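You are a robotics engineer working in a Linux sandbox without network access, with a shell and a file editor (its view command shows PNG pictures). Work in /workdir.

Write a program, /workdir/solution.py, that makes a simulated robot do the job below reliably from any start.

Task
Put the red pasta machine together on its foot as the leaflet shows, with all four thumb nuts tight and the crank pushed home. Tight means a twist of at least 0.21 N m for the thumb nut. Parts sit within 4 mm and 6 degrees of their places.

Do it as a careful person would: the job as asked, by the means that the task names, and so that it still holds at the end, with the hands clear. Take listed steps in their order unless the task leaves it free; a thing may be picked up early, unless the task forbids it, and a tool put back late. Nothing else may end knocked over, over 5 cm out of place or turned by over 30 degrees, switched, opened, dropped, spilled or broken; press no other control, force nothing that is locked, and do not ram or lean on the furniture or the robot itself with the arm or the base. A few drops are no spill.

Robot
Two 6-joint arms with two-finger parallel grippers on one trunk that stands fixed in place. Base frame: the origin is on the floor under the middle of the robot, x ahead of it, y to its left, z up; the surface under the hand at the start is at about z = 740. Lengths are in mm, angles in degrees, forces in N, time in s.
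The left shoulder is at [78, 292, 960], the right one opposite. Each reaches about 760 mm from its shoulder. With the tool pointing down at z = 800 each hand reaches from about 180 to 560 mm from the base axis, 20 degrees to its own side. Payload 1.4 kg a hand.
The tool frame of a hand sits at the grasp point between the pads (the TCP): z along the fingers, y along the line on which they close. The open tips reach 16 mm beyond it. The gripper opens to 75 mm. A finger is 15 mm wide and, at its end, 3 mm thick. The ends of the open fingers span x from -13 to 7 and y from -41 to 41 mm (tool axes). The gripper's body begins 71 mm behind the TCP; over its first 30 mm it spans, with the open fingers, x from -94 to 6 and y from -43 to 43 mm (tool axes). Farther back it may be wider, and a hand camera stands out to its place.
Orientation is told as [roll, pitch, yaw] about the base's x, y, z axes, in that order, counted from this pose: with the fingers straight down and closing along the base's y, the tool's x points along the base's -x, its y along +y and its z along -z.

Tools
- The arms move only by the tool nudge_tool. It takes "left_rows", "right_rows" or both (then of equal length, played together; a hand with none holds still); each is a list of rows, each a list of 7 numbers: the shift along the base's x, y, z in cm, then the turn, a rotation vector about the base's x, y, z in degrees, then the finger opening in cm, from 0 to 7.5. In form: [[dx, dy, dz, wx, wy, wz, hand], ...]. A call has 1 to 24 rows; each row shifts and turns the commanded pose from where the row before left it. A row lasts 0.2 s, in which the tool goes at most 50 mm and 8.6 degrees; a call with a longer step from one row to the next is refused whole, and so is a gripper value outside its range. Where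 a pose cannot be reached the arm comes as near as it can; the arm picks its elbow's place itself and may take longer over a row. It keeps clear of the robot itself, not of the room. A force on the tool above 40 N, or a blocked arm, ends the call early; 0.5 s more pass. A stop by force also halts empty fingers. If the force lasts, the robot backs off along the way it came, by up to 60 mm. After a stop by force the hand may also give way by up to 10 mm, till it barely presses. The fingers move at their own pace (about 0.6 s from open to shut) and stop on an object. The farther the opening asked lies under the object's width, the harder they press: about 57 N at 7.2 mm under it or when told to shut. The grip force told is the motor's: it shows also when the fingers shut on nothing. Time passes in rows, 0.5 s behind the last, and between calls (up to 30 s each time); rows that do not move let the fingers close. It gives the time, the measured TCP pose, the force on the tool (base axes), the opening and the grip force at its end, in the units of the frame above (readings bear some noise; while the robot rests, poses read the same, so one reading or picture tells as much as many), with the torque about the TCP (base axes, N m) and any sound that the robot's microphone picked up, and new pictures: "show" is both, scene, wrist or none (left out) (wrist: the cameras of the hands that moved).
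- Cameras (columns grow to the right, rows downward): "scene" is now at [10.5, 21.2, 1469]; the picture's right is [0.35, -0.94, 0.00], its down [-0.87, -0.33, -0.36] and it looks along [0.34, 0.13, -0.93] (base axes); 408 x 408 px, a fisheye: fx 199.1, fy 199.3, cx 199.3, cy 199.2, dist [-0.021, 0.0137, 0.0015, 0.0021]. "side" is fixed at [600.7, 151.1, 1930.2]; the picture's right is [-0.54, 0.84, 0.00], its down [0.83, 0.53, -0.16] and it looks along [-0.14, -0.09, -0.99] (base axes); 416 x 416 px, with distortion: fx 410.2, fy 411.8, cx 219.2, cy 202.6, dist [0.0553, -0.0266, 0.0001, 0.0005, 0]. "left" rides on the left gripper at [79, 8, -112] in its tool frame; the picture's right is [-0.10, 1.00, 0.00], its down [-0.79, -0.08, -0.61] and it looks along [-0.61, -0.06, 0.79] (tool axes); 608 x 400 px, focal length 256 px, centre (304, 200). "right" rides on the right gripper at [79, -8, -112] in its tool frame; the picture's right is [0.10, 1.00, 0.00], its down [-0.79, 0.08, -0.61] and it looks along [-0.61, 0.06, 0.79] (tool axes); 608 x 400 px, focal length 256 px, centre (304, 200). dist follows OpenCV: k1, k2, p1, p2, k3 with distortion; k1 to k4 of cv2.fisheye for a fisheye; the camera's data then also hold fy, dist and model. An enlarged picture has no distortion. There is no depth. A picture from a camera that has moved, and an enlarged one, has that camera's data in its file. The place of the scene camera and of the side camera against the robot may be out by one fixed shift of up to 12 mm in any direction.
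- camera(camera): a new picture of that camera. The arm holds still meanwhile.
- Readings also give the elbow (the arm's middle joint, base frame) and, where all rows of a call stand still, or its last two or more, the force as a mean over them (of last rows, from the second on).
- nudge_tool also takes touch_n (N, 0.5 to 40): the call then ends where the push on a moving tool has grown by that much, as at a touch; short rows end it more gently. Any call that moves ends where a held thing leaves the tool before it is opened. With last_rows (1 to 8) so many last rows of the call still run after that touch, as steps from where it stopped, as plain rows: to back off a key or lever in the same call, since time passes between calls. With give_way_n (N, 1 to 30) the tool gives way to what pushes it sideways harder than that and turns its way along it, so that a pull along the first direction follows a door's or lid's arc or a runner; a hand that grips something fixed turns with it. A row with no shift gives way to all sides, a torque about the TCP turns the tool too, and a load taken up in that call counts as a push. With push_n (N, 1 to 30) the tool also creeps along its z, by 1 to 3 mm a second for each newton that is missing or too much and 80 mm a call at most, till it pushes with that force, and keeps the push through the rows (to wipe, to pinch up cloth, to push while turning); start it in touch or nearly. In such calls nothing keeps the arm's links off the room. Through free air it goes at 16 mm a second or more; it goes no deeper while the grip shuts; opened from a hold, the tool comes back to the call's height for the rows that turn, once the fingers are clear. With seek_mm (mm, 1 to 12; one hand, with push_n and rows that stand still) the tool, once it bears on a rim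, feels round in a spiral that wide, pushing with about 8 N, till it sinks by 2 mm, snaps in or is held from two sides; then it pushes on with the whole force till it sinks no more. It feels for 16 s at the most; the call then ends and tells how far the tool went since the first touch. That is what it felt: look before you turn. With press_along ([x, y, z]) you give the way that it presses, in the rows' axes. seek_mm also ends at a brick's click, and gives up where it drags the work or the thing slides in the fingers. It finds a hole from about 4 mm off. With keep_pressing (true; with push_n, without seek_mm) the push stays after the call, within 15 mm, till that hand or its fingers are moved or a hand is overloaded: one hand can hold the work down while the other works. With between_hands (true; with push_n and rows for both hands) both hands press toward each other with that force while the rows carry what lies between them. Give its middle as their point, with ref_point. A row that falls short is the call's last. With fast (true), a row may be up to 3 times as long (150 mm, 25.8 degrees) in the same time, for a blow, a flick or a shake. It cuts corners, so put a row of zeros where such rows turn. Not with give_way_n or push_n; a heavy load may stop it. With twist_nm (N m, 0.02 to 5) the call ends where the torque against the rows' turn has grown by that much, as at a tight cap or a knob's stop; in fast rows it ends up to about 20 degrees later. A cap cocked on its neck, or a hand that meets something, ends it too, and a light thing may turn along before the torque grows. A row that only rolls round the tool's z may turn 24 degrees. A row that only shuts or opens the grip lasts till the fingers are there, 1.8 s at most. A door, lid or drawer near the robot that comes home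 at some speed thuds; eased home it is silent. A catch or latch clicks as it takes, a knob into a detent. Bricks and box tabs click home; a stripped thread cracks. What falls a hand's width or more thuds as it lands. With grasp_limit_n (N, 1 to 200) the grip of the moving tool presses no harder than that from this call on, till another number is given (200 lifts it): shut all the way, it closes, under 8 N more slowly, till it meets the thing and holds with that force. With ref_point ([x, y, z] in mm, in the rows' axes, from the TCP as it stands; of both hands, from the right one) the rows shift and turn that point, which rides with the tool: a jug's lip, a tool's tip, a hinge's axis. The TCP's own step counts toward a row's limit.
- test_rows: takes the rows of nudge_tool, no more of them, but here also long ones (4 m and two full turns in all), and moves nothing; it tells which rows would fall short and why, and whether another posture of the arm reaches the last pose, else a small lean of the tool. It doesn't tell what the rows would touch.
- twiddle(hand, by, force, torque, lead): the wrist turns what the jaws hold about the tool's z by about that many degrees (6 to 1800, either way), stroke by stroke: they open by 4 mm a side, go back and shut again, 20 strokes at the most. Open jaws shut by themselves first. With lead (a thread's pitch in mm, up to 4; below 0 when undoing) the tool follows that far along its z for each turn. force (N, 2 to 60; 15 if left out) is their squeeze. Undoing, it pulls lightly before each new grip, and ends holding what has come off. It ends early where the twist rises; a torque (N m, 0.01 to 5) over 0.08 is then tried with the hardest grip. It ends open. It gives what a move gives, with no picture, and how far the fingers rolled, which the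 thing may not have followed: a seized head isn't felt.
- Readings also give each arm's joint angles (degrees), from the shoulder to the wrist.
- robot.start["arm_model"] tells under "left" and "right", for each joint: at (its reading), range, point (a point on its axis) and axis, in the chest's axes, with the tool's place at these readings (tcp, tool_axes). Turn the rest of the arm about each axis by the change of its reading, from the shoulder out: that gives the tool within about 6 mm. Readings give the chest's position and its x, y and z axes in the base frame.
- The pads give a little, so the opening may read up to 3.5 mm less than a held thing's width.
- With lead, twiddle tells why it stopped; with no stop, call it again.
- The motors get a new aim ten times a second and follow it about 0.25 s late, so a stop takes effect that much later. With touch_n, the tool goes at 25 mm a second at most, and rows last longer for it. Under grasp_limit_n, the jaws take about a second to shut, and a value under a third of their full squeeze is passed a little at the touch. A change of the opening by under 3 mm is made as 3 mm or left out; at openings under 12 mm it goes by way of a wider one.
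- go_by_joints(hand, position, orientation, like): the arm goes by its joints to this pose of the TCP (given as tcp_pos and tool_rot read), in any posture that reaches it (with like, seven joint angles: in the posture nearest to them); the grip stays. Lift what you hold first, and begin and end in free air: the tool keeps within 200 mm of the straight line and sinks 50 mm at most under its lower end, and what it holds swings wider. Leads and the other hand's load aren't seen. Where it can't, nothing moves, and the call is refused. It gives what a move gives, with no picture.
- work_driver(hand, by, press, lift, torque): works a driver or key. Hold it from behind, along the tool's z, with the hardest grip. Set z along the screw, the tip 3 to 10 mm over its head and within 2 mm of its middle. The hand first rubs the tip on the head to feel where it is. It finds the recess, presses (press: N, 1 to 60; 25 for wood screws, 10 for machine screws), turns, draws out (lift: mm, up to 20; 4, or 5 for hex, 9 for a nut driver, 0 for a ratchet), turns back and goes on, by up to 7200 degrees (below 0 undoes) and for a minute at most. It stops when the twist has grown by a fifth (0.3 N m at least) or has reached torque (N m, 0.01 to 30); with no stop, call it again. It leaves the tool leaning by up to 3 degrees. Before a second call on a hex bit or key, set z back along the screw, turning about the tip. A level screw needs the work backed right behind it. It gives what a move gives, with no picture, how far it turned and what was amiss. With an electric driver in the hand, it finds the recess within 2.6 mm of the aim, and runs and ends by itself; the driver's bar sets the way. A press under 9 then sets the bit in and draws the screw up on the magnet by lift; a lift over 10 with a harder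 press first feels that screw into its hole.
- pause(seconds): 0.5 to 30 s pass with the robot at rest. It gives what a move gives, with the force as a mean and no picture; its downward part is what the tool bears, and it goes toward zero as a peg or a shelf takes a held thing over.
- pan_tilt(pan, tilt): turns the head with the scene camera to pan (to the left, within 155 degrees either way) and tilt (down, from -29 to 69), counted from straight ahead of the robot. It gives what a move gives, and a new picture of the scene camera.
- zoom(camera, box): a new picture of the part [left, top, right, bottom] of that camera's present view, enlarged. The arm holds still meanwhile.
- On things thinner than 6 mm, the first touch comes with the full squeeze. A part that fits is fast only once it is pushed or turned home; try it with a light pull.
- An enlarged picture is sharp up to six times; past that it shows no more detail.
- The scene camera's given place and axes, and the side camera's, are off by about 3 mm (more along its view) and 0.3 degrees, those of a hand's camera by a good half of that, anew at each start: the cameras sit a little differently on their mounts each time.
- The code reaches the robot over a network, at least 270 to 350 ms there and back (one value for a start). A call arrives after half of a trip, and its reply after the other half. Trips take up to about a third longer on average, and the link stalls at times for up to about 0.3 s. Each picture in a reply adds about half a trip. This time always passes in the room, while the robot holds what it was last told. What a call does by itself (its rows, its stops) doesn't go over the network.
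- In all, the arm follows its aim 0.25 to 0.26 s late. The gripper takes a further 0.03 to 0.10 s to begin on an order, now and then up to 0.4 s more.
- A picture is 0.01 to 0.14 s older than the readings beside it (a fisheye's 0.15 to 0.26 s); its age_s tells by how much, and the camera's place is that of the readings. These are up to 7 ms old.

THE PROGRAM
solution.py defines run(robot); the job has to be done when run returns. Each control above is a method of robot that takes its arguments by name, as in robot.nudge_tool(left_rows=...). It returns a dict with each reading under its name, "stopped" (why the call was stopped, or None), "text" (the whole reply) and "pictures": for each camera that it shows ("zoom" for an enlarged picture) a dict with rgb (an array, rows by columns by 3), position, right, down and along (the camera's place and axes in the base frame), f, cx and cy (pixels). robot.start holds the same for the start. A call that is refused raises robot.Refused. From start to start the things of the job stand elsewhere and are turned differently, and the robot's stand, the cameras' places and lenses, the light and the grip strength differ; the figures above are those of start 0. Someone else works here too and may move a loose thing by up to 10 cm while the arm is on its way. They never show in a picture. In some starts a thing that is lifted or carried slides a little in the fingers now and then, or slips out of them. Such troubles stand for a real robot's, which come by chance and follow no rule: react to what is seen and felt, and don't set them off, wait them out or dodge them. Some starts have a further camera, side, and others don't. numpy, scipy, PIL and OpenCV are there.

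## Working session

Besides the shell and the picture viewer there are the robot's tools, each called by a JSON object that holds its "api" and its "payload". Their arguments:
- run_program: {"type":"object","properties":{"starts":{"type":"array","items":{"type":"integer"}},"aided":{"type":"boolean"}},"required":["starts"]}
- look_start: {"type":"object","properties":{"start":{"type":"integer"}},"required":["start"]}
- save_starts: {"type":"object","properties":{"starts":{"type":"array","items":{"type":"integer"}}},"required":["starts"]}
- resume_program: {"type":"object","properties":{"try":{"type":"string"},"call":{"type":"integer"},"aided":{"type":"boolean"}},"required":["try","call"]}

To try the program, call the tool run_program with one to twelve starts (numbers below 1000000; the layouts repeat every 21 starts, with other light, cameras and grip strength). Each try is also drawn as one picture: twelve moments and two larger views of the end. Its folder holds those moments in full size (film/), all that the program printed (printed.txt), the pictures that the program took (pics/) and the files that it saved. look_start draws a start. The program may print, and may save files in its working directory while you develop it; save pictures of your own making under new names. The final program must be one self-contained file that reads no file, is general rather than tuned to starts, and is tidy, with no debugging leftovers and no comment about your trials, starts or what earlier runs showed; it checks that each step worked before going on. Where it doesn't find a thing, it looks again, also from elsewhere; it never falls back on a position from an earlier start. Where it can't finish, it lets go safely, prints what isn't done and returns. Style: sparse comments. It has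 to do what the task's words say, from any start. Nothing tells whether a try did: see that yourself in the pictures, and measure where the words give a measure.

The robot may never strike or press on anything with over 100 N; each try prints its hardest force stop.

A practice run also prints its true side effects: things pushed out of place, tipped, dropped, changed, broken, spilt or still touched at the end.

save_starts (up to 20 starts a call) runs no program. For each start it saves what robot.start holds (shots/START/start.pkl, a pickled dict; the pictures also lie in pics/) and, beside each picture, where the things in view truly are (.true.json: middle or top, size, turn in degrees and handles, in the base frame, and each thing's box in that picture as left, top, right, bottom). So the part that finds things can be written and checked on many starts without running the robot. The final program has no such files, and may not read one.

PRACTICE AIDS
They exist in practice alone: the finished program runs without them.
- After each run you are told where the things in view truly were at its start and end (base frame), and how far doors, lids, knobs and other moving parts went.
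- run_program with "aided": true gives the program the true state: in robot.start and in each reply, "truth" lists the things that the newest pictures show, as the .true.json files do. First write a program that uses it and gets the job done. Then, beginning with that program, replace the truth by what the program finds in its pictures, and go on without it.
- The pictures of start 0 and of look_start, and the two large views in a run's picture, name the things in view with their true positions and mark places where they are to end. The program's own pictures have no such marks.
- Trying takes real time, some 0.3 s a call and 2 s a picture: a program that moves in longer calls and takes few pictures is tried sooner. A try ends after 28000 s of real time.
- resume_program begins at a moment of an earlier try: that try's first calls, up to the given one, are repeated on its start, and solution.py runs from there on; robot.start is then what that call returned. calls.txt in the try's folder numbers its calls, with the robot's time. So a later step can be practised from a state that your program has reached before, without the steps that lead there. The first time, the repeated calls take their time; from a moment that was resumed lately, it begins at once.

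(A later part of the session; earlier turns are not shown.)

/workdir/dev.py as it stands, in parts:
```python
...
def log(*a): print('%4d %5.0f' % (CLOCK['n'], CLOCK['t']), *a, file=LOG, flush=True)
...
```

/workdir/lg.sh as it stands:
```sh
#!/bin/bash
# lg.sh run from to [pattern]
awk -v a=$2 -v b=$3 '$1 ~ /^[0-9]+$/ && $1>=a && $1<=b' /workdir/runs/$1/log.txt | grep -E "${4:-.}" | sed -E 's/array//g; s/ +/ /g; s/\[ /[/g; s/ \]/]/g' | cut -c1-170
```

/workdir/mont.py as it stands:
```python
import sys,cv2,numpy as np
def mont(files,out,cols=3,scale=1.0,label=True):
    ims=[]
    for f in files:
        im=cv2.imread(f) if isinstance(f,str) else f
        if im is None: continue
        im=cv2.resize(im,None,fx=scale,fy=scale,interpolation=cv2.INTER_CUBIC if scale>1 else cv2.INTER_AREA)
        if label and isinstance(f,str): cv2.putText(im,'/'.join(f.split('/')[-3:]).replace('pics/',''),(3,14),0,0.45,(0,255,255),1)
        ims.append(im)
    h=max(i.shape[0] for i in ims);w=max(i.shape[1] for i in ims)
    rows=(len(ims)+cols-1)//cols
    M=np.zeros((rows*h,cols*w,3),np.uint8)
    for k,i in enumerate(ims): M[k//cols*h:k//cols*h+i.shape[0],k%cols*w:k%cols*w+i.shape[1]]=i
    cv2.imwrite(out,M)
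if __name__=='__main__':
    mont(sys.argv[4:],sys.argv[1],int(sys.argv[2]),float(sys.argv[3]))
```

```bash
cd /workdir && ./lg.sh 033_start77 604 660 | cut -c1-200 | head -60; ls runs/033_start77/n | tail -12; ls runs/033_start77; python mont.py v/a.png 2 1.0 runs/033_start77/n/0653_spot.jpg runs/033_start77/n/0629_spot.jpg; python - <<'E'
import cv2
im=cv2.imread('/workdir/runs/033_start77/n/0651_review.jpg');print(im.shape)
cv2.imwrite('/workdir/v/b.png',cv2.resize(im,None,fx=1300/im.shape[1],fy=1300/im.shape[1],interpolation=cv2.INTER_AREA))
E
```

```text
 604 1293 travel left 4 rows; miss [0.03 -0.03 -0.16 -0.16 -0.13 -0.03] [1.48 -1.07 1.32] bias [-0.01 -0.28 -0.45 0.04 0.06 -0.04]
 605 1293 spot [(([1.5 , -3.84, -2.21, -1.25, 0.18, 0.11]), 'agree 0.95 q 0.86 shown 0.90')]
 607 1296 spot [(([0.67, -0.53, -3.32, 0.1 , -0.23, 0.05]), 'agree 0.92 q 0.86 shown 1.00')]
 608 1298 pulse [0. 0.98 0. -0.56 -0.29 0.18] got [-0.03 0.6 -0.03 -0.78 -0.33 0.2]
 608 1298 at 14 miss in tool [-3.67 -0.45 -1.16 0.31 -0.1 -0.2]
 609 1300 at 0 miss in tool [-0.48 -0.16 0.11 0.09 -0.03 -0.03]
 610 1302 width 21.0 of 22
 612 1304 load [0.43 2.14 -2.18 0.08 -0. -0.08] q 0.84 n 1123
 612 1304 goal [0. 0. 0. 0. 0. 180.] lean 36
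 613 1308 TEXT stopped in row 5 (left hand): the held thing left the tool; the commanded pose is now the measured one ['stopped in row 5 (left hand): the held thing left 
 613 1308 TROUBLE stopped in row 5 (left hand): the held thing left the tool; the commanded pose is now the measured one
 615 1312 CHECKPOINT 7
 616 1313 reset moved [0.03 0.04 -0.08 0.04 0.06 0.01]
 617 1317 travel left 12 rows; miss [-0.2 -0.27 -0.15 -0.37 -0.4 0.11] [-0.96 -0.02 4.17] bias [0.05 -0.24 -0.21 -0.01 0.13 -0.04]
 618 1320 travel right 10 rows; miss [0.39 -0.33 -0.21 -0.02 0.43 0.18] [-1.55 1.47 3.65] bias [-0.07 -0.37 0.11 -0.23 -0.03 -0.03]
 627 1322 forgot nut [669.13 -359.83 748.49] 0.18029552870222276 0.4653373335383575
 627 1322 forgot nut [775.86 -423.5 748.49] 0.03362981622869318 0.48475970231869486
 627 1322 found [('yoke', ([498.8 , 136.42, 760.51]), ([0., 0., 1.])), ('nut', ([676.71, -363.28, 748.5]), ([0., -0., 1.])), ('nut', ([788.68, -430.25, 748.5]), ([0., -0.
 627 1322 == yoke left from [498.8 136.42 760.51] to [522.05 -16.88 850.] cost 6.8 final 1 rough 0 gap 9 lean 36 36 slant [0. 0. 0.] pinch [0. 0. 24.5] [0. 1. 0.]
 628 1332 travel left 14 rows; miss [0.18 0.01 0.03 -0.13 0.4 0.05] [0.11 -0.39 0.2] bias [0. -0.25 -0.22 0.02 0.03 -0.05]
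 629 1332 others [(867, -40, np.False_, ([-0.05, -0.01, 1.])), (464, -55, np.False_, ([0.01, 0.06, 1.])), (1984, 61, np.True_, ([0.01, 1. , 0.03])), (1009, 3, np.True_, (
 629 1332 spot [(([27.66, 16.12, 11.06, 86.12, 19.73, 0.79]), 'agree 0.91 q 0.69 shown 1.00')]
 629 1332 TROUBLE the yoke is not as it seemed
 629 1332 CHECKPOINT 7
 630 1338 travel left 14 rows; miss [0.24 -0.18 -0.58 -0.07 0.3 0.09] [-1.42 -0.68 5.76] bias [-0.06 -0.2 -0.07 0.04 -0.04 -0.07]
 639 1339 forgot yoke [530.45 133.25 750.83] -0.13243813814375602 0.19319909000088395
 639 1339 found [('yoke', ([498.72, 136.37, 760.5]), ([0., 0., 1.]))] missing []
 639 1339 == yoke left from [498.72 136.37 760.5] to [522.05 -16.88 850.] cost 6.8 final 1 rough 0 gap 9 lean 36 36 slant [0. 0. 0.] pinch [0. 0. 24.5] [0. 1. 0.]
 640 1350 travel left 14 rows; miss [-0.04 0.02 0.36 -0.16 -0.27 -0.21] [-1.64 0.57 -2.03] bias [-0.05 -0.21 -0.16 0.08 0.02 -0.02]
 641 1350 others [(931, -35, np.False_, ([-0.04, 0.01, 1.])), (475, -39, np.False_, ([0.01, 0.07, 1.])), (2062, 69, np.True_, ([0.02, 1. , 0.03])), (1142, 2, np.True_, ([
 641 1350 spot [(([26.51, 14.6 , 10.97, 86.2 , 19.18, 1.03]), 'agree 0.92 q 0.71 shown 1.00')]
 641 1350 TROUBLE the yoke is not as it seemed
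 641 1350 CHECKPOINT 7
 642 1355 travel left 14 rows; miss [0.39 0.03 -0.58 0.68 0.5 -0.] [-1.46 -0.93 1.54] bias [-0.15 -0.22 -0.02 -0.09 -0.1 -0.02]
 651 1356 forgot yoke [529.05 131.67 750.71] -0.17530446416059417 0.2259100117471877
 651 1356 found [('yoke', ([498.63, 136.35, 760.51]), ([0., 0., 1.]))] missing []
 651 1356 == yoke left from [498.63 136.35 760.51] to [522.05 -16.88 850.] cost 6.8 final 1 rough 0 gap 9 lean 36 36 slant [0. 0. 0.] pinch [0. 0. 24.5] [0. 1. 0.]
 652 1366 travel left 14 rows; miss [-0.38 0.15 0.11 -0.48 -0.38 -0.43] [1.54 1.52 -1.29] bias [-0.05 -0.25 -0.04 0.02 -0. 0.09]
 653 1366 others [(858, -43, np.False_, ([-0.04, -0.04, 1.])), (440, -57, np.False_, ([-0. , 0.03, 1.])), (2638, 143, np.True_, ([0.04, 1. , 0.02])), (963, -12, np.False_
 653 1366 spot [(([25.67, 15.69, 10.65, 86.9 , 18.81, 1.89]), 'agree 0.93 q 0.88 shown 1.00')]
 653 1366 TROUBLE the yoke is not as it seemed
 653 1366 CHECKPOINT 7
 654 1372 travel left 14 rows; miss [-0.18 -0.33 0.19 -0.08 -0.3 -0.01] [-1.39 0.26 0.8] bias [-0.01 -0.17 -0.09 0.05 0.07 0.09]
0785_review.jpg
0787_spot.jpg
0787_spot.pk
0797_review.jpg
0799_spot.jpg
0799_spot.pk
0809_review.jpg
0811_spot.jpg
0811_spot.pk
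0821_review.jpg
0823_spot.jpg
0823_spot.pk
calls.txt
ck_0028.pk
ck_0042.pk
ck_0070.pk
ck_0088.pk
ck_0104.pk
ck_0128.pk
ck_0153.pk
ck_0180.pk
ck_0213.pk
ck_0224.pk
ck_0251.pk
ck_0273.pk
ck_0301.pk
ck_0316.pk
ck_0343.pk
ck_0370.pk
ck_0396.pk
ck_0424.pk
ck_0441.pk
ck_0465.pk
ck_0566.pk
ck_0602.pk
ck_0615.pk
ck_0629.pk
ck_0641.pk
ck_0653.pk
ck_0665.pk
ck_0677.pk
ck_0689.pk
ck_0702.pk
ck_0714.pk
ck_0726.pk
ck_0738.pk
ck_0750.pk
ck_0762.pk
ck_0774.pk
ck_0787.pk
ck_0799.pk
ck_0811.pk
ck_0823.pk
cks.txt
film
film.png
log.txt
moves.pk
n
pics
printed.txt
solution.py
(886, 2001, 3)
```

View /workdir/v/a.png

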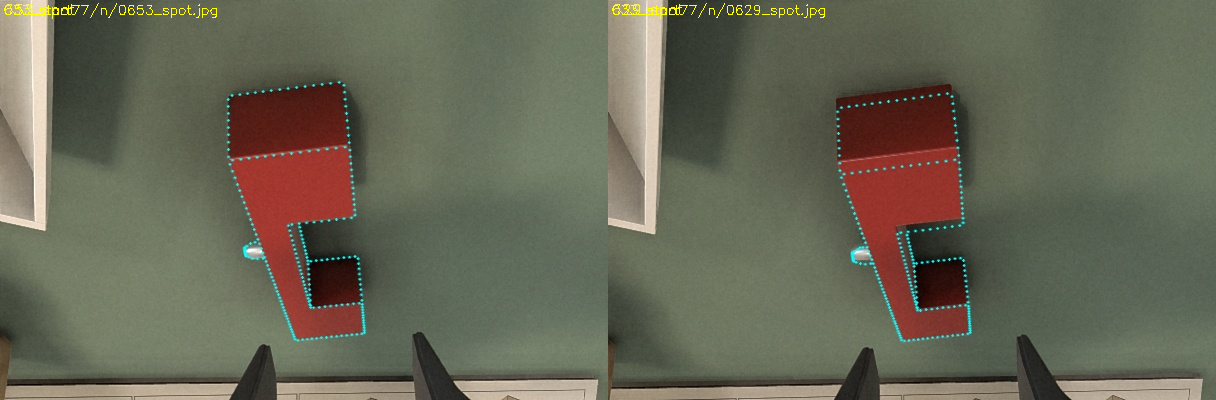

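View /workdir/v/b.png

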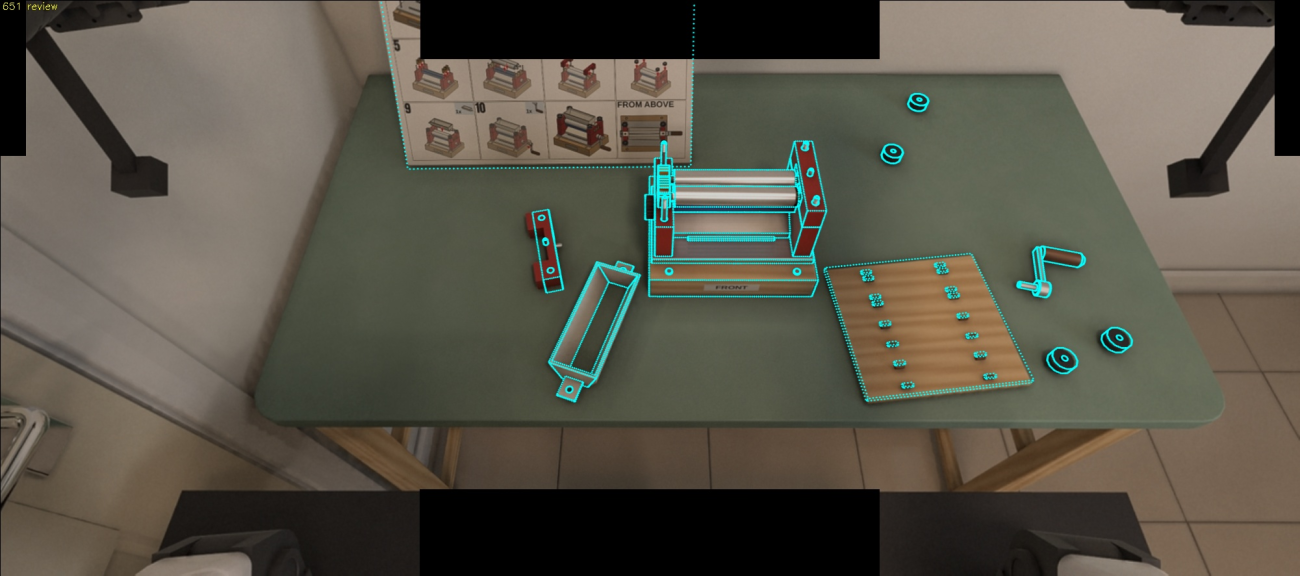

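```bash
cd /workdir && cat > t_seat.py <<'E'
import os,re,numpy as np
np.set_printoptions(precision=1,suppress=True,linewidth=200)
rows=[]
num=lambda l:np.array([float(x) for x in re.findall(r'-?\d+\.\d*',l[l.index('['):l.index(']')])])
for run in sorted(os.listdir('runs')):
    if not os.path.exists(f'runs/{run}/log.txt') or int(run[:3])<19: continue
    end=None
    for l in open(f'runs/{run}/log.txt').read().splitlines():
        p=l.split()
        if len(p)<4 or not p[0].isdigit(): continue
        if p[2]=='==' : end=None; kind=' '.join(p[3:5]) if p[4]=='frame' else p[3]
        if p[2]=='ended': end=num(l)
        if p[2]=='TROUBLE': end=None
        if p[2]=='fix' and end is not None: rows.append((kind,run,p[0],end,num(l),float(p[p.index('q')+1]))); end=None
for kind in ('dial frame','crank frame','chute','scraper','bearing','roller','yoke','hopper'):
    R=[r for r in rows if r[0]==kind];F=np.array([r[4] for r in R]);E=np.array([r[3] for r in R])
    print(kind,len(R),'fix z',np.percentile(F[:,2],[0,10,50,90,100]),'ended z',np.percentile(E[:,2],[0,10,50,90,100]))
    for r in R:
        if r[4][2]>1.8 or (kind=='roller' and r[3][2]>2): print('    ',r[1],r[2],r[3],r[4],r[5])
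E
python t_seat.py; grep -n "roller\|bearing" src/c_parts.py | head; sed -n 1,60p src/c_parts.py
```

```text
dial frame 33 fix z [-1.2 -0.9 -0.   0.7  1.3] ended z [-0.7 -0.1  0.7  1.6  2.5]
crank frame 35 fix z [-3.  -2.1 -1.   0.4  0.5] ended z [-1.4 -0.7 -0.1  0.9  2.2]
chute 20 fix z [-1.1  1.8  2.2  2.5  2.6] ended z [-1.  -0.4  0.4  1.8  2.6]
     021_start28 215 [-0.5  0.7 -0.6  0.7  0.3  0.7] [-0.6 -1.1  1.8 -0.2 -1.  -0.2] 0.83
     021_start30 164 [-1.3 -0.9  1.2 -1.2  0.4 -0.1] [ 0.3  1.1  2.4 -1.1 -0.2 -0.1] 0.83
     021_start41 134 [-2.3  0.5  0.1 -0.9  1.1 -0.5] [-0.2 -0.7  2.4 -0.1 -0.6  0.1] 0.84
     024_start23 145 [-1.1 -0.5  0.1  1.1  0.8  0.3] [ 0.   2.3  1.9  0.2  0.3 -0.1] 0.84
     024_start27 174 [ 1.1  1.5  1.4  1.1  0.2 -0. ] [ 0.6  2.3  1.9  0.  -0.1 -0.3] 0.87
     024_start33 198 [-2.1  0.7  2.6 -0.   0.6 -0. ] [-0.6 -0.8  2.1 -0.1 -0.3  0.1] 0.85
     025_start39 127 [-1.8 -0.2 -0.4  0.3  0.8 -0. ] [-0.4 -0.7  2.5  0.3 -0.5 -0.1] 0.82
     025_start42 229 [ 1.1 -0.  -1.   0.8  0.4 -0.1] [ 0.2 -2.   2.5  0.3 -0.9 -0.1] 0.87
     026_start26 159 [-1.5  0.1  0.2 -0.2  0.9  0.1] [-0.7  2.1  2.  -0.8 -0.8 -0.5] 0.79
     026_start39 157 [-1.4 -1.3 -0.3 -0.4  0.5 -0.4] [-0.9 -1.4  2.3  0.3 -0.4 -0. ] 0.84
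     031_start67 104 [-1.9  1.8  2.  -0.4  0.8 -0.2] [-0.9  2.2  2.2 -0.3 -0.8 -0.2] 0.85
     031_start68 182 [-1.1  0.3  0.3  0.3  0.3  0.1] [-0.2  1.9  2.4  0.1 -0.3 -0.2] 0.83
     031_start71 214 [-2.3  2.1  0.9 -0.2  0.7  0.1] [-0.5  2.   2.4 -0.3 -0.7  0.1] 0.84
     031_start72 138 [ 0.6  1.6  1.1 -0.7  0.3  0.1] [-0.3  1.4  2.5 -0.1 -1.3  0.2] 0.78
     033_start76 129 [-3.1  1.6  0.5  0.   1.  -0.5] [-0.2 -0.2  2.6  0.9 -0.6  0.4] 0.85
     033_start77 153 [-0.4  0.7  0.7  0.9 -0.1  0.1] [-1.1  2.5  2.  -0.1 -0.1 -0. ] 0.86
     033_start78 150 [-0.5  2.2  0.2 -0.8 -0.7  0.4] [-1.1  2.3  2.3 -0.5 -1.4 -0. ] 0.83
     033_start79 231 [-1.9 -0.2  0.4 -1.6  0.3  0.2] [-0.4 -0.9  1.9  0.3  0.2  0.2] 0.86
scraper 35 fix z [-0.7  0.1  0.5  1.3  2.3] ended z [-0.2  0.6  1.2  3.2  3.9]
     024_start33 230 [-0.2 -0.8 -0.2  0.2 -1.2  0.5] [-1.  -1.3  2.3 -1.2  3.8  0.1] 0.77
     031_start67 225 [-3.  -1.2  3.8  0.3  9.8 -0. ] [-0.8 -0.5  2.   0.5  4.7 -0. ] 0.77
bearing 67 fix z [-0.8  0.4  1.   2.6  3.3] ended z [-2.1 -1.1  1.1  2.6  4. ]
     021_start41 247 [-0.6  0.7  2.  -1.1  0.4 -0.8] [-1.2  0.8  2.6  0.2 -0.   0.1] 0.82
     024_start33 431 [-2.4  1.   2.2 -0.7  0.8 -0.2] [-1.8  0.8  2.7 -0.2 -0.3 -0.6] 0.82
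     024_start33 456 [-1.9  0.7  3.1 -1.3  1.4 -0.6] [-1.4  0.7  3.3 -0.2  0.5 -0.1] 0.81
     024_start33 481 [-0.7  0.2  1.9 -2.1  0.7 -1.9] [-1.   0.9  3.   0.1 -0.   0.3] 0.79
     024_start33 504 [-0.9  0.5  2.  -1.3  0.1 -0.7] [-0.9  0.8  2.7 -0.5  0.4  0. ] 0.81
     024_start33 572 [-0.  -0.4  1.   1.4 -0.8  0.6] [-1.4  0.3  1.8 -0.1  0.1 -0.1] 0.78
     025_start31 451 [-0.3 -1.3  0.3 -0.1 -0.9  0.2] [-2.5 -0.2  2.1  0.3 -0.4 -0.1] 0.8
     031_start67 355 [-0.3  0.7  3.4 -0.5  0.4 -0.6] [-1.5  0.9  2.8 -0.1  0.  -0.5] 0.82
     031_start71 363 [-1.3  0.8  1.9 -1.   0.8 -0.1] [-1.1  0.7  2.3  0.3  0.7 -0.2] 0.84
     031_start71 414 [-2.5  0.8  1.2  0.5  2.7 -0.4] [-1.5  0.2  1.9  0.1 -0.1 -0.4] 0.83
     033_start77 273 [-0.1 -0.9  2.6  1.  -1.2 -0.1] [ 0.1 -0.7  2.6 -0.2 -1.5 -0.7] 0.77
     033_start77 301 [ 0.7  0.1  4.  -0.2 -0.9 -0.2] [-1.7  0.7  2.1 -0.4 -1.5 -0. ] 0.87
     033_start78 304 [-1.5 -0.1  2.4 -1.5  0.7 -1.2] [-1.7  0.9  2.7 -0.1  0.   0.2] 0.83
roller 34 fix z [-0.9 -0.7  0.1  2.5  3.8] ended z [-1.3 -0.3  0.7  2.2  4.2]
     025_start42 577 [-1.   1.7  2.1 -0.1 -1.7 -0.3] [-0.5  1.6  0.9 -0.2  0.  -0.2] 0.88
     031_start68 494 [-0.1  0.1  1.8 -0.7  0.4 -0.3] [-1.2 -0.5  3.8 -2.5  0.4 -0.8] 0.84
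     031_start72 349 [0.2 4.5 3.7 2.4 0.6 0.2] [ 0.1  1.1  3.   1.6  0.1 -0. ] 0.74
     031_start72 382 [ 0.7  3.8  2.9  0.5  0.2 -0.2] [ 0.1 -0.4  2.9  0.5  0.1 -1. ] 0.8
     033_start77 424 [-0.3  3.1  4.2  2.4  1.1  0.7] [ 0.5 -0.5  3.2  0.8 -0.1 -0.1] 0.82
     033_start78 416 [-1.7  1.5  2.2 -0.4  0.8 -0.3] [-0.1  1.7  0.7 -0.9  0.2 -0.5] 0.89
yoke 48 fix z [-3.8 -2.2 -0.1  1.1  3.5] ended z [-2.9 -0.5  0.6  2.3  3.7]
     020_start0 328 [ 0.8 -1.1  1.8 -0.3 -0.4  0.1] [-0.8 -1.6  3.4 -0.1  0.3 -0.1] 0.87
     031_start72 432 [ 0.7  0.6  3.7  0.9  0.3 -0.9] [ 0.3  0.9  3.5 -2.  -1.3 -0.1] 0.84
hopper 13 fix z [-3.6 -0.1  0.3  0.7  0.9] ended z [-1.4  0.   0.6  1.   1.1]
38:def bearing_shape():
80:    'bearing': bearing_shape(),
81:    'roller': Shape([lathe((0, 0, 0), [(-h, r), (h, r)], 1, PALE, 32) for h, r in ((74, 12.5), (93, 4.9))]),


# ---------------------------------------------------------------- the machine

STUD_X, STUD_Y, STUD_TOP = 43.0, 87.0, 103.5
STUD = [(0, 3), (STUD_TOP - 2, 3), (STUD_TOP, 2)]
FRAME_TOP, YOKE_TOP, ROLLER_X, FOOT_HEIGHT = 62.0, 94.0, 13.5, 48.0
BOTH = (-1, 1)


def foot_shape():
    pieces = [box((-60, 60), (-102, 102), (-8, 0), PALE), box((-85, 85), (-105, 105), (-FOOT_HEIGHT, -8), WOOD)]
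    for a in BOTH:
        pieces.append(box((a * 27, a * 30.7), (-55.4, 55.4), (0, 4), PALE))
        for b in BOTH:
            pieces += [lathe((a * STUD_X, b * STUD_Y, 0), STUD, 2, PALE),
                       lathe((a * 73.3, b * 80, 0), [(-8, 3.9), (-5.4, 3.9)], 2, PALE)]
    return Shape(pieces)


def frame_shape(boss_radius, boss_material):
    lines = loop(ring((0, 23, 30), 5.4, 1), (0, 1, 0)) if boss_material == MIRROR else []
    for s in BOTH:
        a, b, c, d = s * 1.4, s * 25.6, s * 10.75, s * 16.25
        rim = [(c, -11), (c, -7.6), (a, -7.6), (a, 7.6), (b, 7.6), (b, -7.6), (d, -7.6), (d, -11)]
        lines += loop([(*p, FRAME_TOP) for p in rim], UP, False) + loop(ring((s * STUD_X, 0, FRAME_TOP), 3.6, 2), UP)
        lines += loop([(c, -11, FRAME_TOP), (c, -11, 40), (d, -11, 40), (d, -11, FRAME_TOP)], (0, -1, 0), False)
    return Shape([box((-55, 55), (-11, 11), (0, FRAME_TOP), RED),
                  lathe((0, 0, 30), [(11, boss_radius), (23, boss_radius)], 1, boss_material)], lines)


def yoke_shape():
    pieces = [box((-55, 55), (-11, 11), (21, 31.8), RED), lathe((0, 0, 0), [(31.8, 3), (38, 3), (41, 1.6)], 2, PALE)]
    pieces += [box((s * 26.7, s * 55), (-11, 11), (0, 21), RED) for s in BOTH]
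    return Shape(pieces, [e for s in BOTH for e in loop(ring((s * STUD_X, 0, 31.8), 4, 2), UP)])


def bearing_shape():
    pieces = [box((-11.5, 11.5), (-7, 7), (0, 11.2), BRASS)]
    for s in BOTH:
        prong = [(5.55, 11.2), (11.5, 11.2), (11.5, 30), (7.55, 30), (5.55, 26.8)]
        for outline in (prong, [(5.55, 11.2), (5.55, 14.5), (2.2, 11.2)]):
            pieces.append(prism([(s * x, z) for x, z in outline], (-7, 7), 1, BRASS))
    return Shape(pieces, step=1.2)


def hopper_shape():
    pieces, lines = [], []
    for s in BOTH:
        pieces += [prism([(s * 16.4, 0), (s * 13.6, 0), (s * 26.6, 35.6), (s * 29.4, 35.6)], (-70.1, 70.1), 1, PALE),
                   prism([(16.4, 0), (-16.4, 0), (-29.4, 35.6), (29.4, 35.6)], (s * 70.1, s * 73.3), 1, PALE),
                   box((-11.1, 11.1), (s * 73.3, s * 97.4), (8.1, 11.3), PALE)]
        lines += loop(ring((0, s * STUD_Y, 11.3), 3.85, 2), UP)
    return Shape(pieces, lines)


def crank_shape():
    return Shape([lathe((0, 0, 0), [(0, 4), (20.4, 4), (21.4, 3)], 1, PALE),
                  lathe((0, 0, 0), [(-14, 9), (-13, 10), (-1, 10), (0, 9)], 1, PALE),
                  box((-5.6, 5.6), (-9.9, -5.2), (-63, -8), PALE),
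```

```bash
cd /workdir && ./lg.sh 033_start78 636 660 | cut -c1-190; echo; ./lg.sh 033_start78 850 1000 'TROUBLE|==|dipped|nut at|goal|width|first|fix|found|TEXT' | cut -c1-150 | head -90
```

```text
 636 1319 twist 0.44 idle 0.09
 637 1320 twist 0.62 idle 0.07
 640 1325 CHECKPOINT 5
 640 1325 == nut right from [654.28 -110.19 748.5] to [305. 175. 740.] cost 10.2 final 0 rough 0 gap 9 lean 36 36 slant [0. 0. 0.] pinch [0. 0. 12.] [-0.5 0.87 0.]
 640 1325 cpu 2.9
 641 1329 reset moved [-0.11 0.01 0. -0.07 -0.04 -0.1]
 642 1333 travel right 14 rows; miss [-0.08 -0.11 -0.34 0.62 -0.1 0.06] [-0.4 -0.67 2.15] bias [-0.03 -0.45 -0.28 -0.09 0.11 0.13]
 643 1333 spot [(([0.31, 1.13, -1.78, 0.31, -0.87, 6.19]), 'agree 0.79 q 0.74 shown 1.00')]
 645 1336 spot [(([-3.57, -2.67, -2.65, -0.46, 1.05, 6.23]), 'agree 0.63 q 0.84 shown 1.00')]
 646 1338 pulse [-1.12 0.58 0. 1.12 -4.48 -6.38] got [-1.01 0.39 -0.75 0.73 -4.02 -5.89]
 647 1340 pulse [0. 0.49 0. 1.14 0. -0.51] got [-0.04 0.07 0.06 0.97 0.04 -0.85]
 647 1340 at 14 miss in tool [-3.17 -1.3 -3.17 0.75 -1.38 -0.47]
 649 1343 pulse [0.22 0. 0. -0.32 0.23 0.] got [0.11 -0.06 0.1 -0.17 0.18 0.03]
 649 1343 at 2 miss in tool [1.01 -0.29 -0.64 0.22 0.09 0.05]
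 650 1345 grazed at [1.56 -2.22 4.28 0.03 -0.46 -0.28]
 651 1346 TEXT stopped in row 3 (right hand): the force on the tool passed its limit at 40 N (the readings are from after the stop); the commanded pose is now the measure
 651 1346 TROUBLE stopped in row 3 (right hand): the force on the tool passed its limit at 40 N (the readings are from after the stop); the commanded pose is now the meas
 651 1346 CHECKPOINT 5
 651 1346 == nut right from [525.49 -125.29 748.5] to [305. -25. 740.] cost 10.4 final 0 rough 0 gap 9 lean 36 36 slant [0. 0. 0.] pinch [0. 0. 12.] [1. 0. 0.]
 651 1346 cpu 2.8
 652 1350 reset moved [0.02 -0.44 0.55 -0.34 0.03 -0.]
 654 1360 travel right 37 rows; miss [-0.18 0.02 -0.09 0.37 0.03 -0.24] [-0.42 -1.55 0.07] bias [-0.03 -0.27 -0.41 -0.05 0.03 0.05]
 655 1360 spot [(([-3.44, -1.18, -1.76, -0.38, -0. , -6.06]), 'agree 0.82 q 0.88 shown 1.00')]
 657 1363 spot [(([0.18, 0.42, -0.47, -0.12, 0.09, 0.1]), 'agree 0.63 q 0.88 shown 0.99')]
 657 1363 at 14 miss in tool [-0.5 0.49 -1.79 -0.16 0.12 -0.21]
 658 1365 at 2 miss in tool [-0.49 -0.47 1.23 0.04 -0.28 0.3]
 659 1367 grazed at [-0.36 0.3 -0.43 -0.25 0.32 -0.23]
 660 1369 width 25.7 of 27.5

 868 1729 TEXT stopped in row 8 (left hand): the held thing left the tool; the commanded pose is now the measured one ['stopped in row 8 (left hand): 
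 870 1733 TROUBLE stopped in row 8 (left hand): the held thing left the tool; the commanded pose is now the measured one
 870 1733 == screw left lean 36 range 132
 896 1852 TEXT stopped in row 13 (left hand): the force on the tool passed its limit at 40 N (the readings are from after the stop); the commanded pos
 898 1855 TROUBLE stopped in row 13 (left hand): the force on the tool passed its limit at 40 N (the readings are from after the stop); the commanded 
 898 1855 == screw left lean 36 range 132
 917 1904 TEXT stopped in row 6 (left hand): the held thing left the tool; the commanded pose is now the measured one ['stopped in row 6 (left hand): 
 919 1908 TROUBLE stopped in row 6 (left hand): the held thing left the tool; the commanded pose is now the measured one
 919 1908 == screw left lean 36 range 132
 927 1928 TEXT stopped in row 6 (left hand): the held thing left the tool; the commanded pose is now the measured one ['stopped in row 6 (left hand): 
 929 1932 TROUBLE stopped in row 6 (left hand): the held thing left the tool; the commanded pose is now the measured one
 929 1932 == screw left lean 36 range 132
 948 1999 TEXT stopped in row 7 (left hand): the held thing left the tool; the commanded pose is now the measured one ['stopped in row 7 (left hand): 
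 950 2002 TROUBLE stopped in row 7 (left hand): the held thing left the tool; the commanded pose is now the measured one
 950 2002 == screw left lean 36 range 132
 980 2049 == nut right from [651.47 -111.6 745.26] to [464.87 -91.84 882.] cost 12.0 final 1 rough 0 gap 9 lean 36 36 slant [0. 0. 0.] pinch [-1.53 -0
 991 2071 dipped from 4.321307400879391 to [5.38 0.89 11.57 -0.14 -1.12 -0.06]
 992 2072 dipped from 11.653085271927694 to [9.26 1.08 13.69 -0.03 -1.59 -0.15]
 992 2072 width 45.6 of 27.5
 994 2076 TROUBLE missed the nut
 994 2076 == nut right from [713.85 -423.28 748.49] to [464.87 -91.84 882.] cost 12.2 final 1 rough 0 gap 9 lean 45 45 slant [0. 0. 0.] pinch [0. 0. 1
```

```bash
cd /workdir && ./lg.sh 033_start78 822 980 | cut -c1-120 | grep -v pulse | head -130; python mont.py v/a.png 2 1.0 runs/033_start78/n/0645_spot.jpg runs/033_start78/n/0643_spot.jpg $(ls runs/033_start78/n/08[89]*_nut.jpg | tail -2)
```

```text
 822 1612 anchor [-1.18 0.23 -3.22 0.28 0.26 -0.69] q 0.75 n 887
 822 1612 load [-0.13 -0.06 0.09 -0.02 -0.04 0.19] q 0.82 n 702
 822 1612 nut at [5.37 -4.12 12.31 -0.2 -1.91 0.79]
 823 1612 anchor [0.29 0.11 -0.15 -0.02 0.01 -0.13] q 0.77 n 949
 823 1612 load [0.09 0.09 -0.06 0.09 0.04 -0.27] q 0.83 n 670
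 823 1612 aim [6.59 -3.87 2.64 0.04 -1.94 0.3] miss 9.1
 824 1615 aim [3.41 -0.68 3.94 0.51 -1.12 0.3] miss 3.8
 825 1617 aim [3.54 -0.7 9.24 0.89 -0.68 -2.45] miss 3.3
 827 1618 anchor [-0.3 -1.31 1.81 0.25 -0.18 -0.39] q 0.76 n 876
 827 1618 load [-0.1 -0.04 0.06 -0.13 0.02 0.35] q 0.83 n 599
 827 1618 aim [4.44 -0.67 14.17 -1.12 -1.98 1.04] miss 4.1
 828 1621 aim [1.53 -1.41 1.59 -0.1 0.45 -2.05] miss 2.3
 829 1622 aim [0.24 -1.86 2.73 0.25 0.88 -4.16] miss 2.1
 831 1624 anchor [4. -0.12 -0.69 -0.57 -1.31 -0.7] q 0.71 n 916
 831 1624 load [0.07 0.12 -0.08 0.15 -0.06 -0.28] q 0.81 n 677
 831 1624 aim [-0.91 -2.3 6.04 1.57 1.88 -4.65] miss 3.3
 832 1626 aim [4.13 -2.45 12.56 1.2 0.18 -3.27] miss 3.8
 833 1628 aim [0.91 -0.83 4.13 1.62 1.39 -2.38] miss 1.2
 834 1630 dipped to [2.39 -1.7 12.69 1.57 0.97 0.06] [-0.8 -0.3 4.5]
 835 1631 dipped to [7.98 -3.94 23.16 0.47 -1.3 0.09] [-23.2 13. 2.5]
 836 1633 dipped to [1.07 0.9 3.31 2.79 1.86 -0.07] [2.7 -3.3 5.4]
 837 1633 anchor [-0.38 1.74 -4.89 -0.67 0.35 -0.76] q 0.66 n 680
 837 1633 load [-0.05 0.04 0.05 0.06 0.01 -0.2] q 0.80 n 728
 837 1633 nut at [0.48 -0.03 8.33 3.34 0.72 -0.24]
 837 1633 first stroke 120
 840 1642 CHECKPOINT 5
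 840 1642 == screw left lean 45 range 132
 841 1643 reset moved [0.01 0.47 -0.29 0.44 0.02 -0.]
 843 1650 travel left 23 rows; miss [0.19 1.14 -1.87 1.34 0.47 0.46] [-0.13 -0.56 -0.94] bias [0.06 -1. 0.17 -0.39 0.06 
 844 1650 anchor [-4.24 4.51 -5.75 1.11 0.98 0.6] q 0.74 n 653
 846 1653 anchor [-0.66 1.57 0.91 0.53 -0.28 0.59] q 0.73 n 1089
 846 1653 nut [1.26 -0.23 6. -0.43 0.17 3.08] q 0.87 n 421
 848 1657 height 8.00
 850 1666 height 7.69
 852 1674 height 7.38
 855 1682 anchor [-4.09 0.4 1.56 -0.6 -0.53 -0.85] q 0.72 n 2029
 855 1682 nut [1.82 -0.52 4.69 0.33 0.44 3.28] q 0.85 n 420
 856 1685 height 5.40
 858 1693 height 5.09
 860 1702 height 4.78
 863 1710 anchor [-1.28 5.06 -4.32 1.26 -0.08 0.25] q 0.73 n 1823
 863 1710 nut [0.78 -0.39 4.24 -0.86 0.4 -7.75] q 0.86 n 390
 865 1714 height 4.31
 867 1724 height 4.00
 868 1729 TEXT stopped in row 8 (left hand): the held thing left the tool; the commanded pose is now the measured one ['
 870 1733 TROUBLE stopped in row 8 (left hand): the held thing left the tool; the commanded pose is now the measured one
 870 1733 CHECKPOINT 5
 870 1733 == screw left lean 36 range 132
 871 1734 reset moved [-0.07 -0. -0.02 -0.03 -0.13 -0.01]
 872 1739 travel left 18 rows; miss [0.06 -0.16 -1.16 0.07 -0.09 -0.14] [2.12 -2.28 6.86] bias [0.03 -0.58 -0.05 0.14 0.
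 873 1739 anchor [2.27 0.24 -2.43 1.04 0.45 -0.04] q 0.80 n 1074
 875 1742 anchor [-1.62 2.06 -0.27 1.12 0.06 0.23] q 0.73 n 1862
 875 1742 nut [0.83 -0.29 4.07 -0.63 0.2 -2.3] q 0.87 n 423
 875 1742 height 4.04
 876 1750 height 3.73
 877 1758 height 3.42
 879 1767 anchor [-1.54 1.16 -3.16 0.45 0.46 -0.1] q 0.74 n 1684
 879 1767 nut [0.58 -0.05 4.23 -0.71 0.07 6.23] q 0.85 n 422
 881 1771 height 3.89
 882 1780 height 3.58
 883 1788 height 3.27
 885 1797 anchor [-0.67 0.54 -1.64 0.27 0.09 -0.19] q 0.75 n 1723
 885 1797 nut [0.57 -0.13 4.09 -0.68 0.12 6.42] q 0.84 n 411
 887 1800 height 3.75
 888 1809 height 3.44
 889 1816 height 3.13
 891 1825 anchor [7.28 -5.05 -0.14 -0.33 -1.3 0.] q 0.75 n 1806
 891 1825 nut [0.57 -0.3 3.91 -0.87 0.03 4.44] q 0.84 n 417
 893 1829 height 3.58
 894 1836 height 3.27
 895 1845 height 2.96
 896 1852 TEXT stopped in row 13 (left hand): the force on the tool passed its limit at 40 N (the readings are from afte
 898 1855 TROUBLE stopped in row 13 (left hand): the force on the tool passed its limit at 40 N (the readings are from a
 898 1855 CHECKPOINT 5
 898 1855 == screw left lean 36 range 132
 899 1856 reset moved [0.01 0.03 3.25 -0.32 0.01 -0.]
 901 1864 travel left 24 rows; miss [0.03 1.1 -1.78 -0.08 0.18 0.12] [4.21 -2.33 -0.93] bias [0.02 -0.64 0.6 0.23 0.05 0
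 902 1864 anchor [0.68 -4.79 3.68 -0.08 -0.29 -0.13] q 0.75 n 1246
 904 1866 anchor [-7.7 -5.03 1.72 -1.85 0.8 -0.63] q 0.56 n 1662
 904 1866 nut [0.04 -0.23 6.63 0.02 0.58 4.77] q 0.49 n 438
 906 1870 height 2.96
 909 1878 anchor [2.81 6.85 -2.88 1.13 -0.36 0.31] q 0.70 n 2046
 909 1878 nut [0.54 0.09 3.27 0.01 0.04 3.98] q 0.88 n 400
 911 1882 height 3.08
 912 1889 height 2.77
 914 1898 anchor [-2.03 -1.04 -2.79 0.81 -0.36 0.05] q 0.71 n 1640
 914 1898 nut [1.04 0.17 2.7 -0.93 0.79 2.74] q 0.85 n 421
 916 1902 height 2.63
 917 1904 TEXT stopped in row 6 (left hand): the held thing left the tool; the commanded pose is now the measured one ['
 919 1908 TROUBLE stopped in row 6 (left hand): the held thing left the tool; the commanded pose is now the measured one
 919 1908 CHECKPOINT 5
 919 1908 == screw left lean 36 range 132
 920 1909 reset moved [0.02 0.01 0.03 -0. -0.02 -0.03]
 921 1912 travel left 7 rows; miss [0.04 -1.32 -0.96 -0.04 -0.14 0.04] [2.49 -2.47 16.19] bias [0.01 -0.09 0.41 0.15 0.1
 922 1912 anchor [-2.17 2.4 4.36 0.05 0.34 0.32] q 0.55 n 997
 924 1915 anchor [1.15 3.18 -5.4 1.21 -0.32 0.61] q 0.69 n 1842
 924 1915 nut [0.86 -0.65 2.81 -0.73 0.41 -8.71] q 0.87 n 415
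 925 1918 height 2.76
 926 1925 height 2.45
 927 1928 TEXT stopped in row 6 (left hand): the held thing left the tool; the commanded pose is now the measured one ['
 929 1932 TROUBLE stopped in row 6 (left hand): the held thing left the tool; the commanded pose is now the measured one
 929 1932 CHECKPOINT 5
 929 1932 == screw left lean 36 range 132
 930 1933 reset moved [-0.06 0. 0.1 -0.08 -0.09 -0.07]
 931 1936 travel left 8 rows; miss [0.02 -0.66 1.64 -0.82 -0.3 -0.2] [-1.44 -0.22 -1.92] bias [0.01 -0.05 -0.13 0.28 0.1
 932 1936 anchor [1.68 -0.79 -1.94 0.74 0.14 0.24] q 0.76 n 1290
 934 1938 anchor [-2.57 1.97 -1.23 0.57 0.64 0.18] q 0.70 n 1861
 934 1938 nut [0.46 -0.29 2.82 -0.3 -0.09 0.32] q 0.88 n 422
 935 1941 height 2.71
 936 1948 height 2.40
 937 1955 height 2.08
 939 1962 anchor [-0.06 -1.2 -0.94 -0.26 -0.1 1.13] q 0.74 n 1674
 939 1962 nut [0.86 -1.06 0.95 0.02 0.32 -6.34] q 0.85 n 426
 941 1966 height 1.19
 942 1975 height 0.88
 943 1983 height 0.57
 945 1992 anchor [1.56 1.41 -1.13 0.95 -0.42 0.27] q 0.72 n 1983
 945 1992 nut [0.93 -0.72 1.43 -0.88 0.27 -10.09] q 0.88 n 417
 947 1996 height 1.08
 948 1999 TEXT stopped in row 7 (left hand): the held thing left the tool; the commanded pose is now the measured one ['
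 950 2002 TROUBLE stopped in row 7 (left hand): the held thing left the tool; the commanded pose is now the measured one
 950 2002 CHECKPOINT 5
 950 2002 == screw left lean 36 range 132
 951 2004 reset moved [0.14 0. 0.02 -0.09 0.03 0.]
 952 2007 travel left 9 rows; miss [0.05 1.3 -0.63 0.36 0.12 -0.02] [-0.45 0.13 -8.46] bias [-0.01 -0.39 -0.06 -0.1 0.14
 953 2007 anchor [7.84 -1.77 4.4 0.78 -0.97 1.12] q 0.75 n 1571
 955 2009 anchor [0.07 3.82 -5.95 0.64 0.39 0.52] q 0.64 n 1695
 955 2009 nut [-1.68 0.75 -0.63 -0.15 0.09 3.88] q 0.83 n 382
 957 2013 height 0.00
 971 2033 anchor [-1.36 3.15 -7.94 1.45 -0.31 -0.41] q 0.71 n 1689
```

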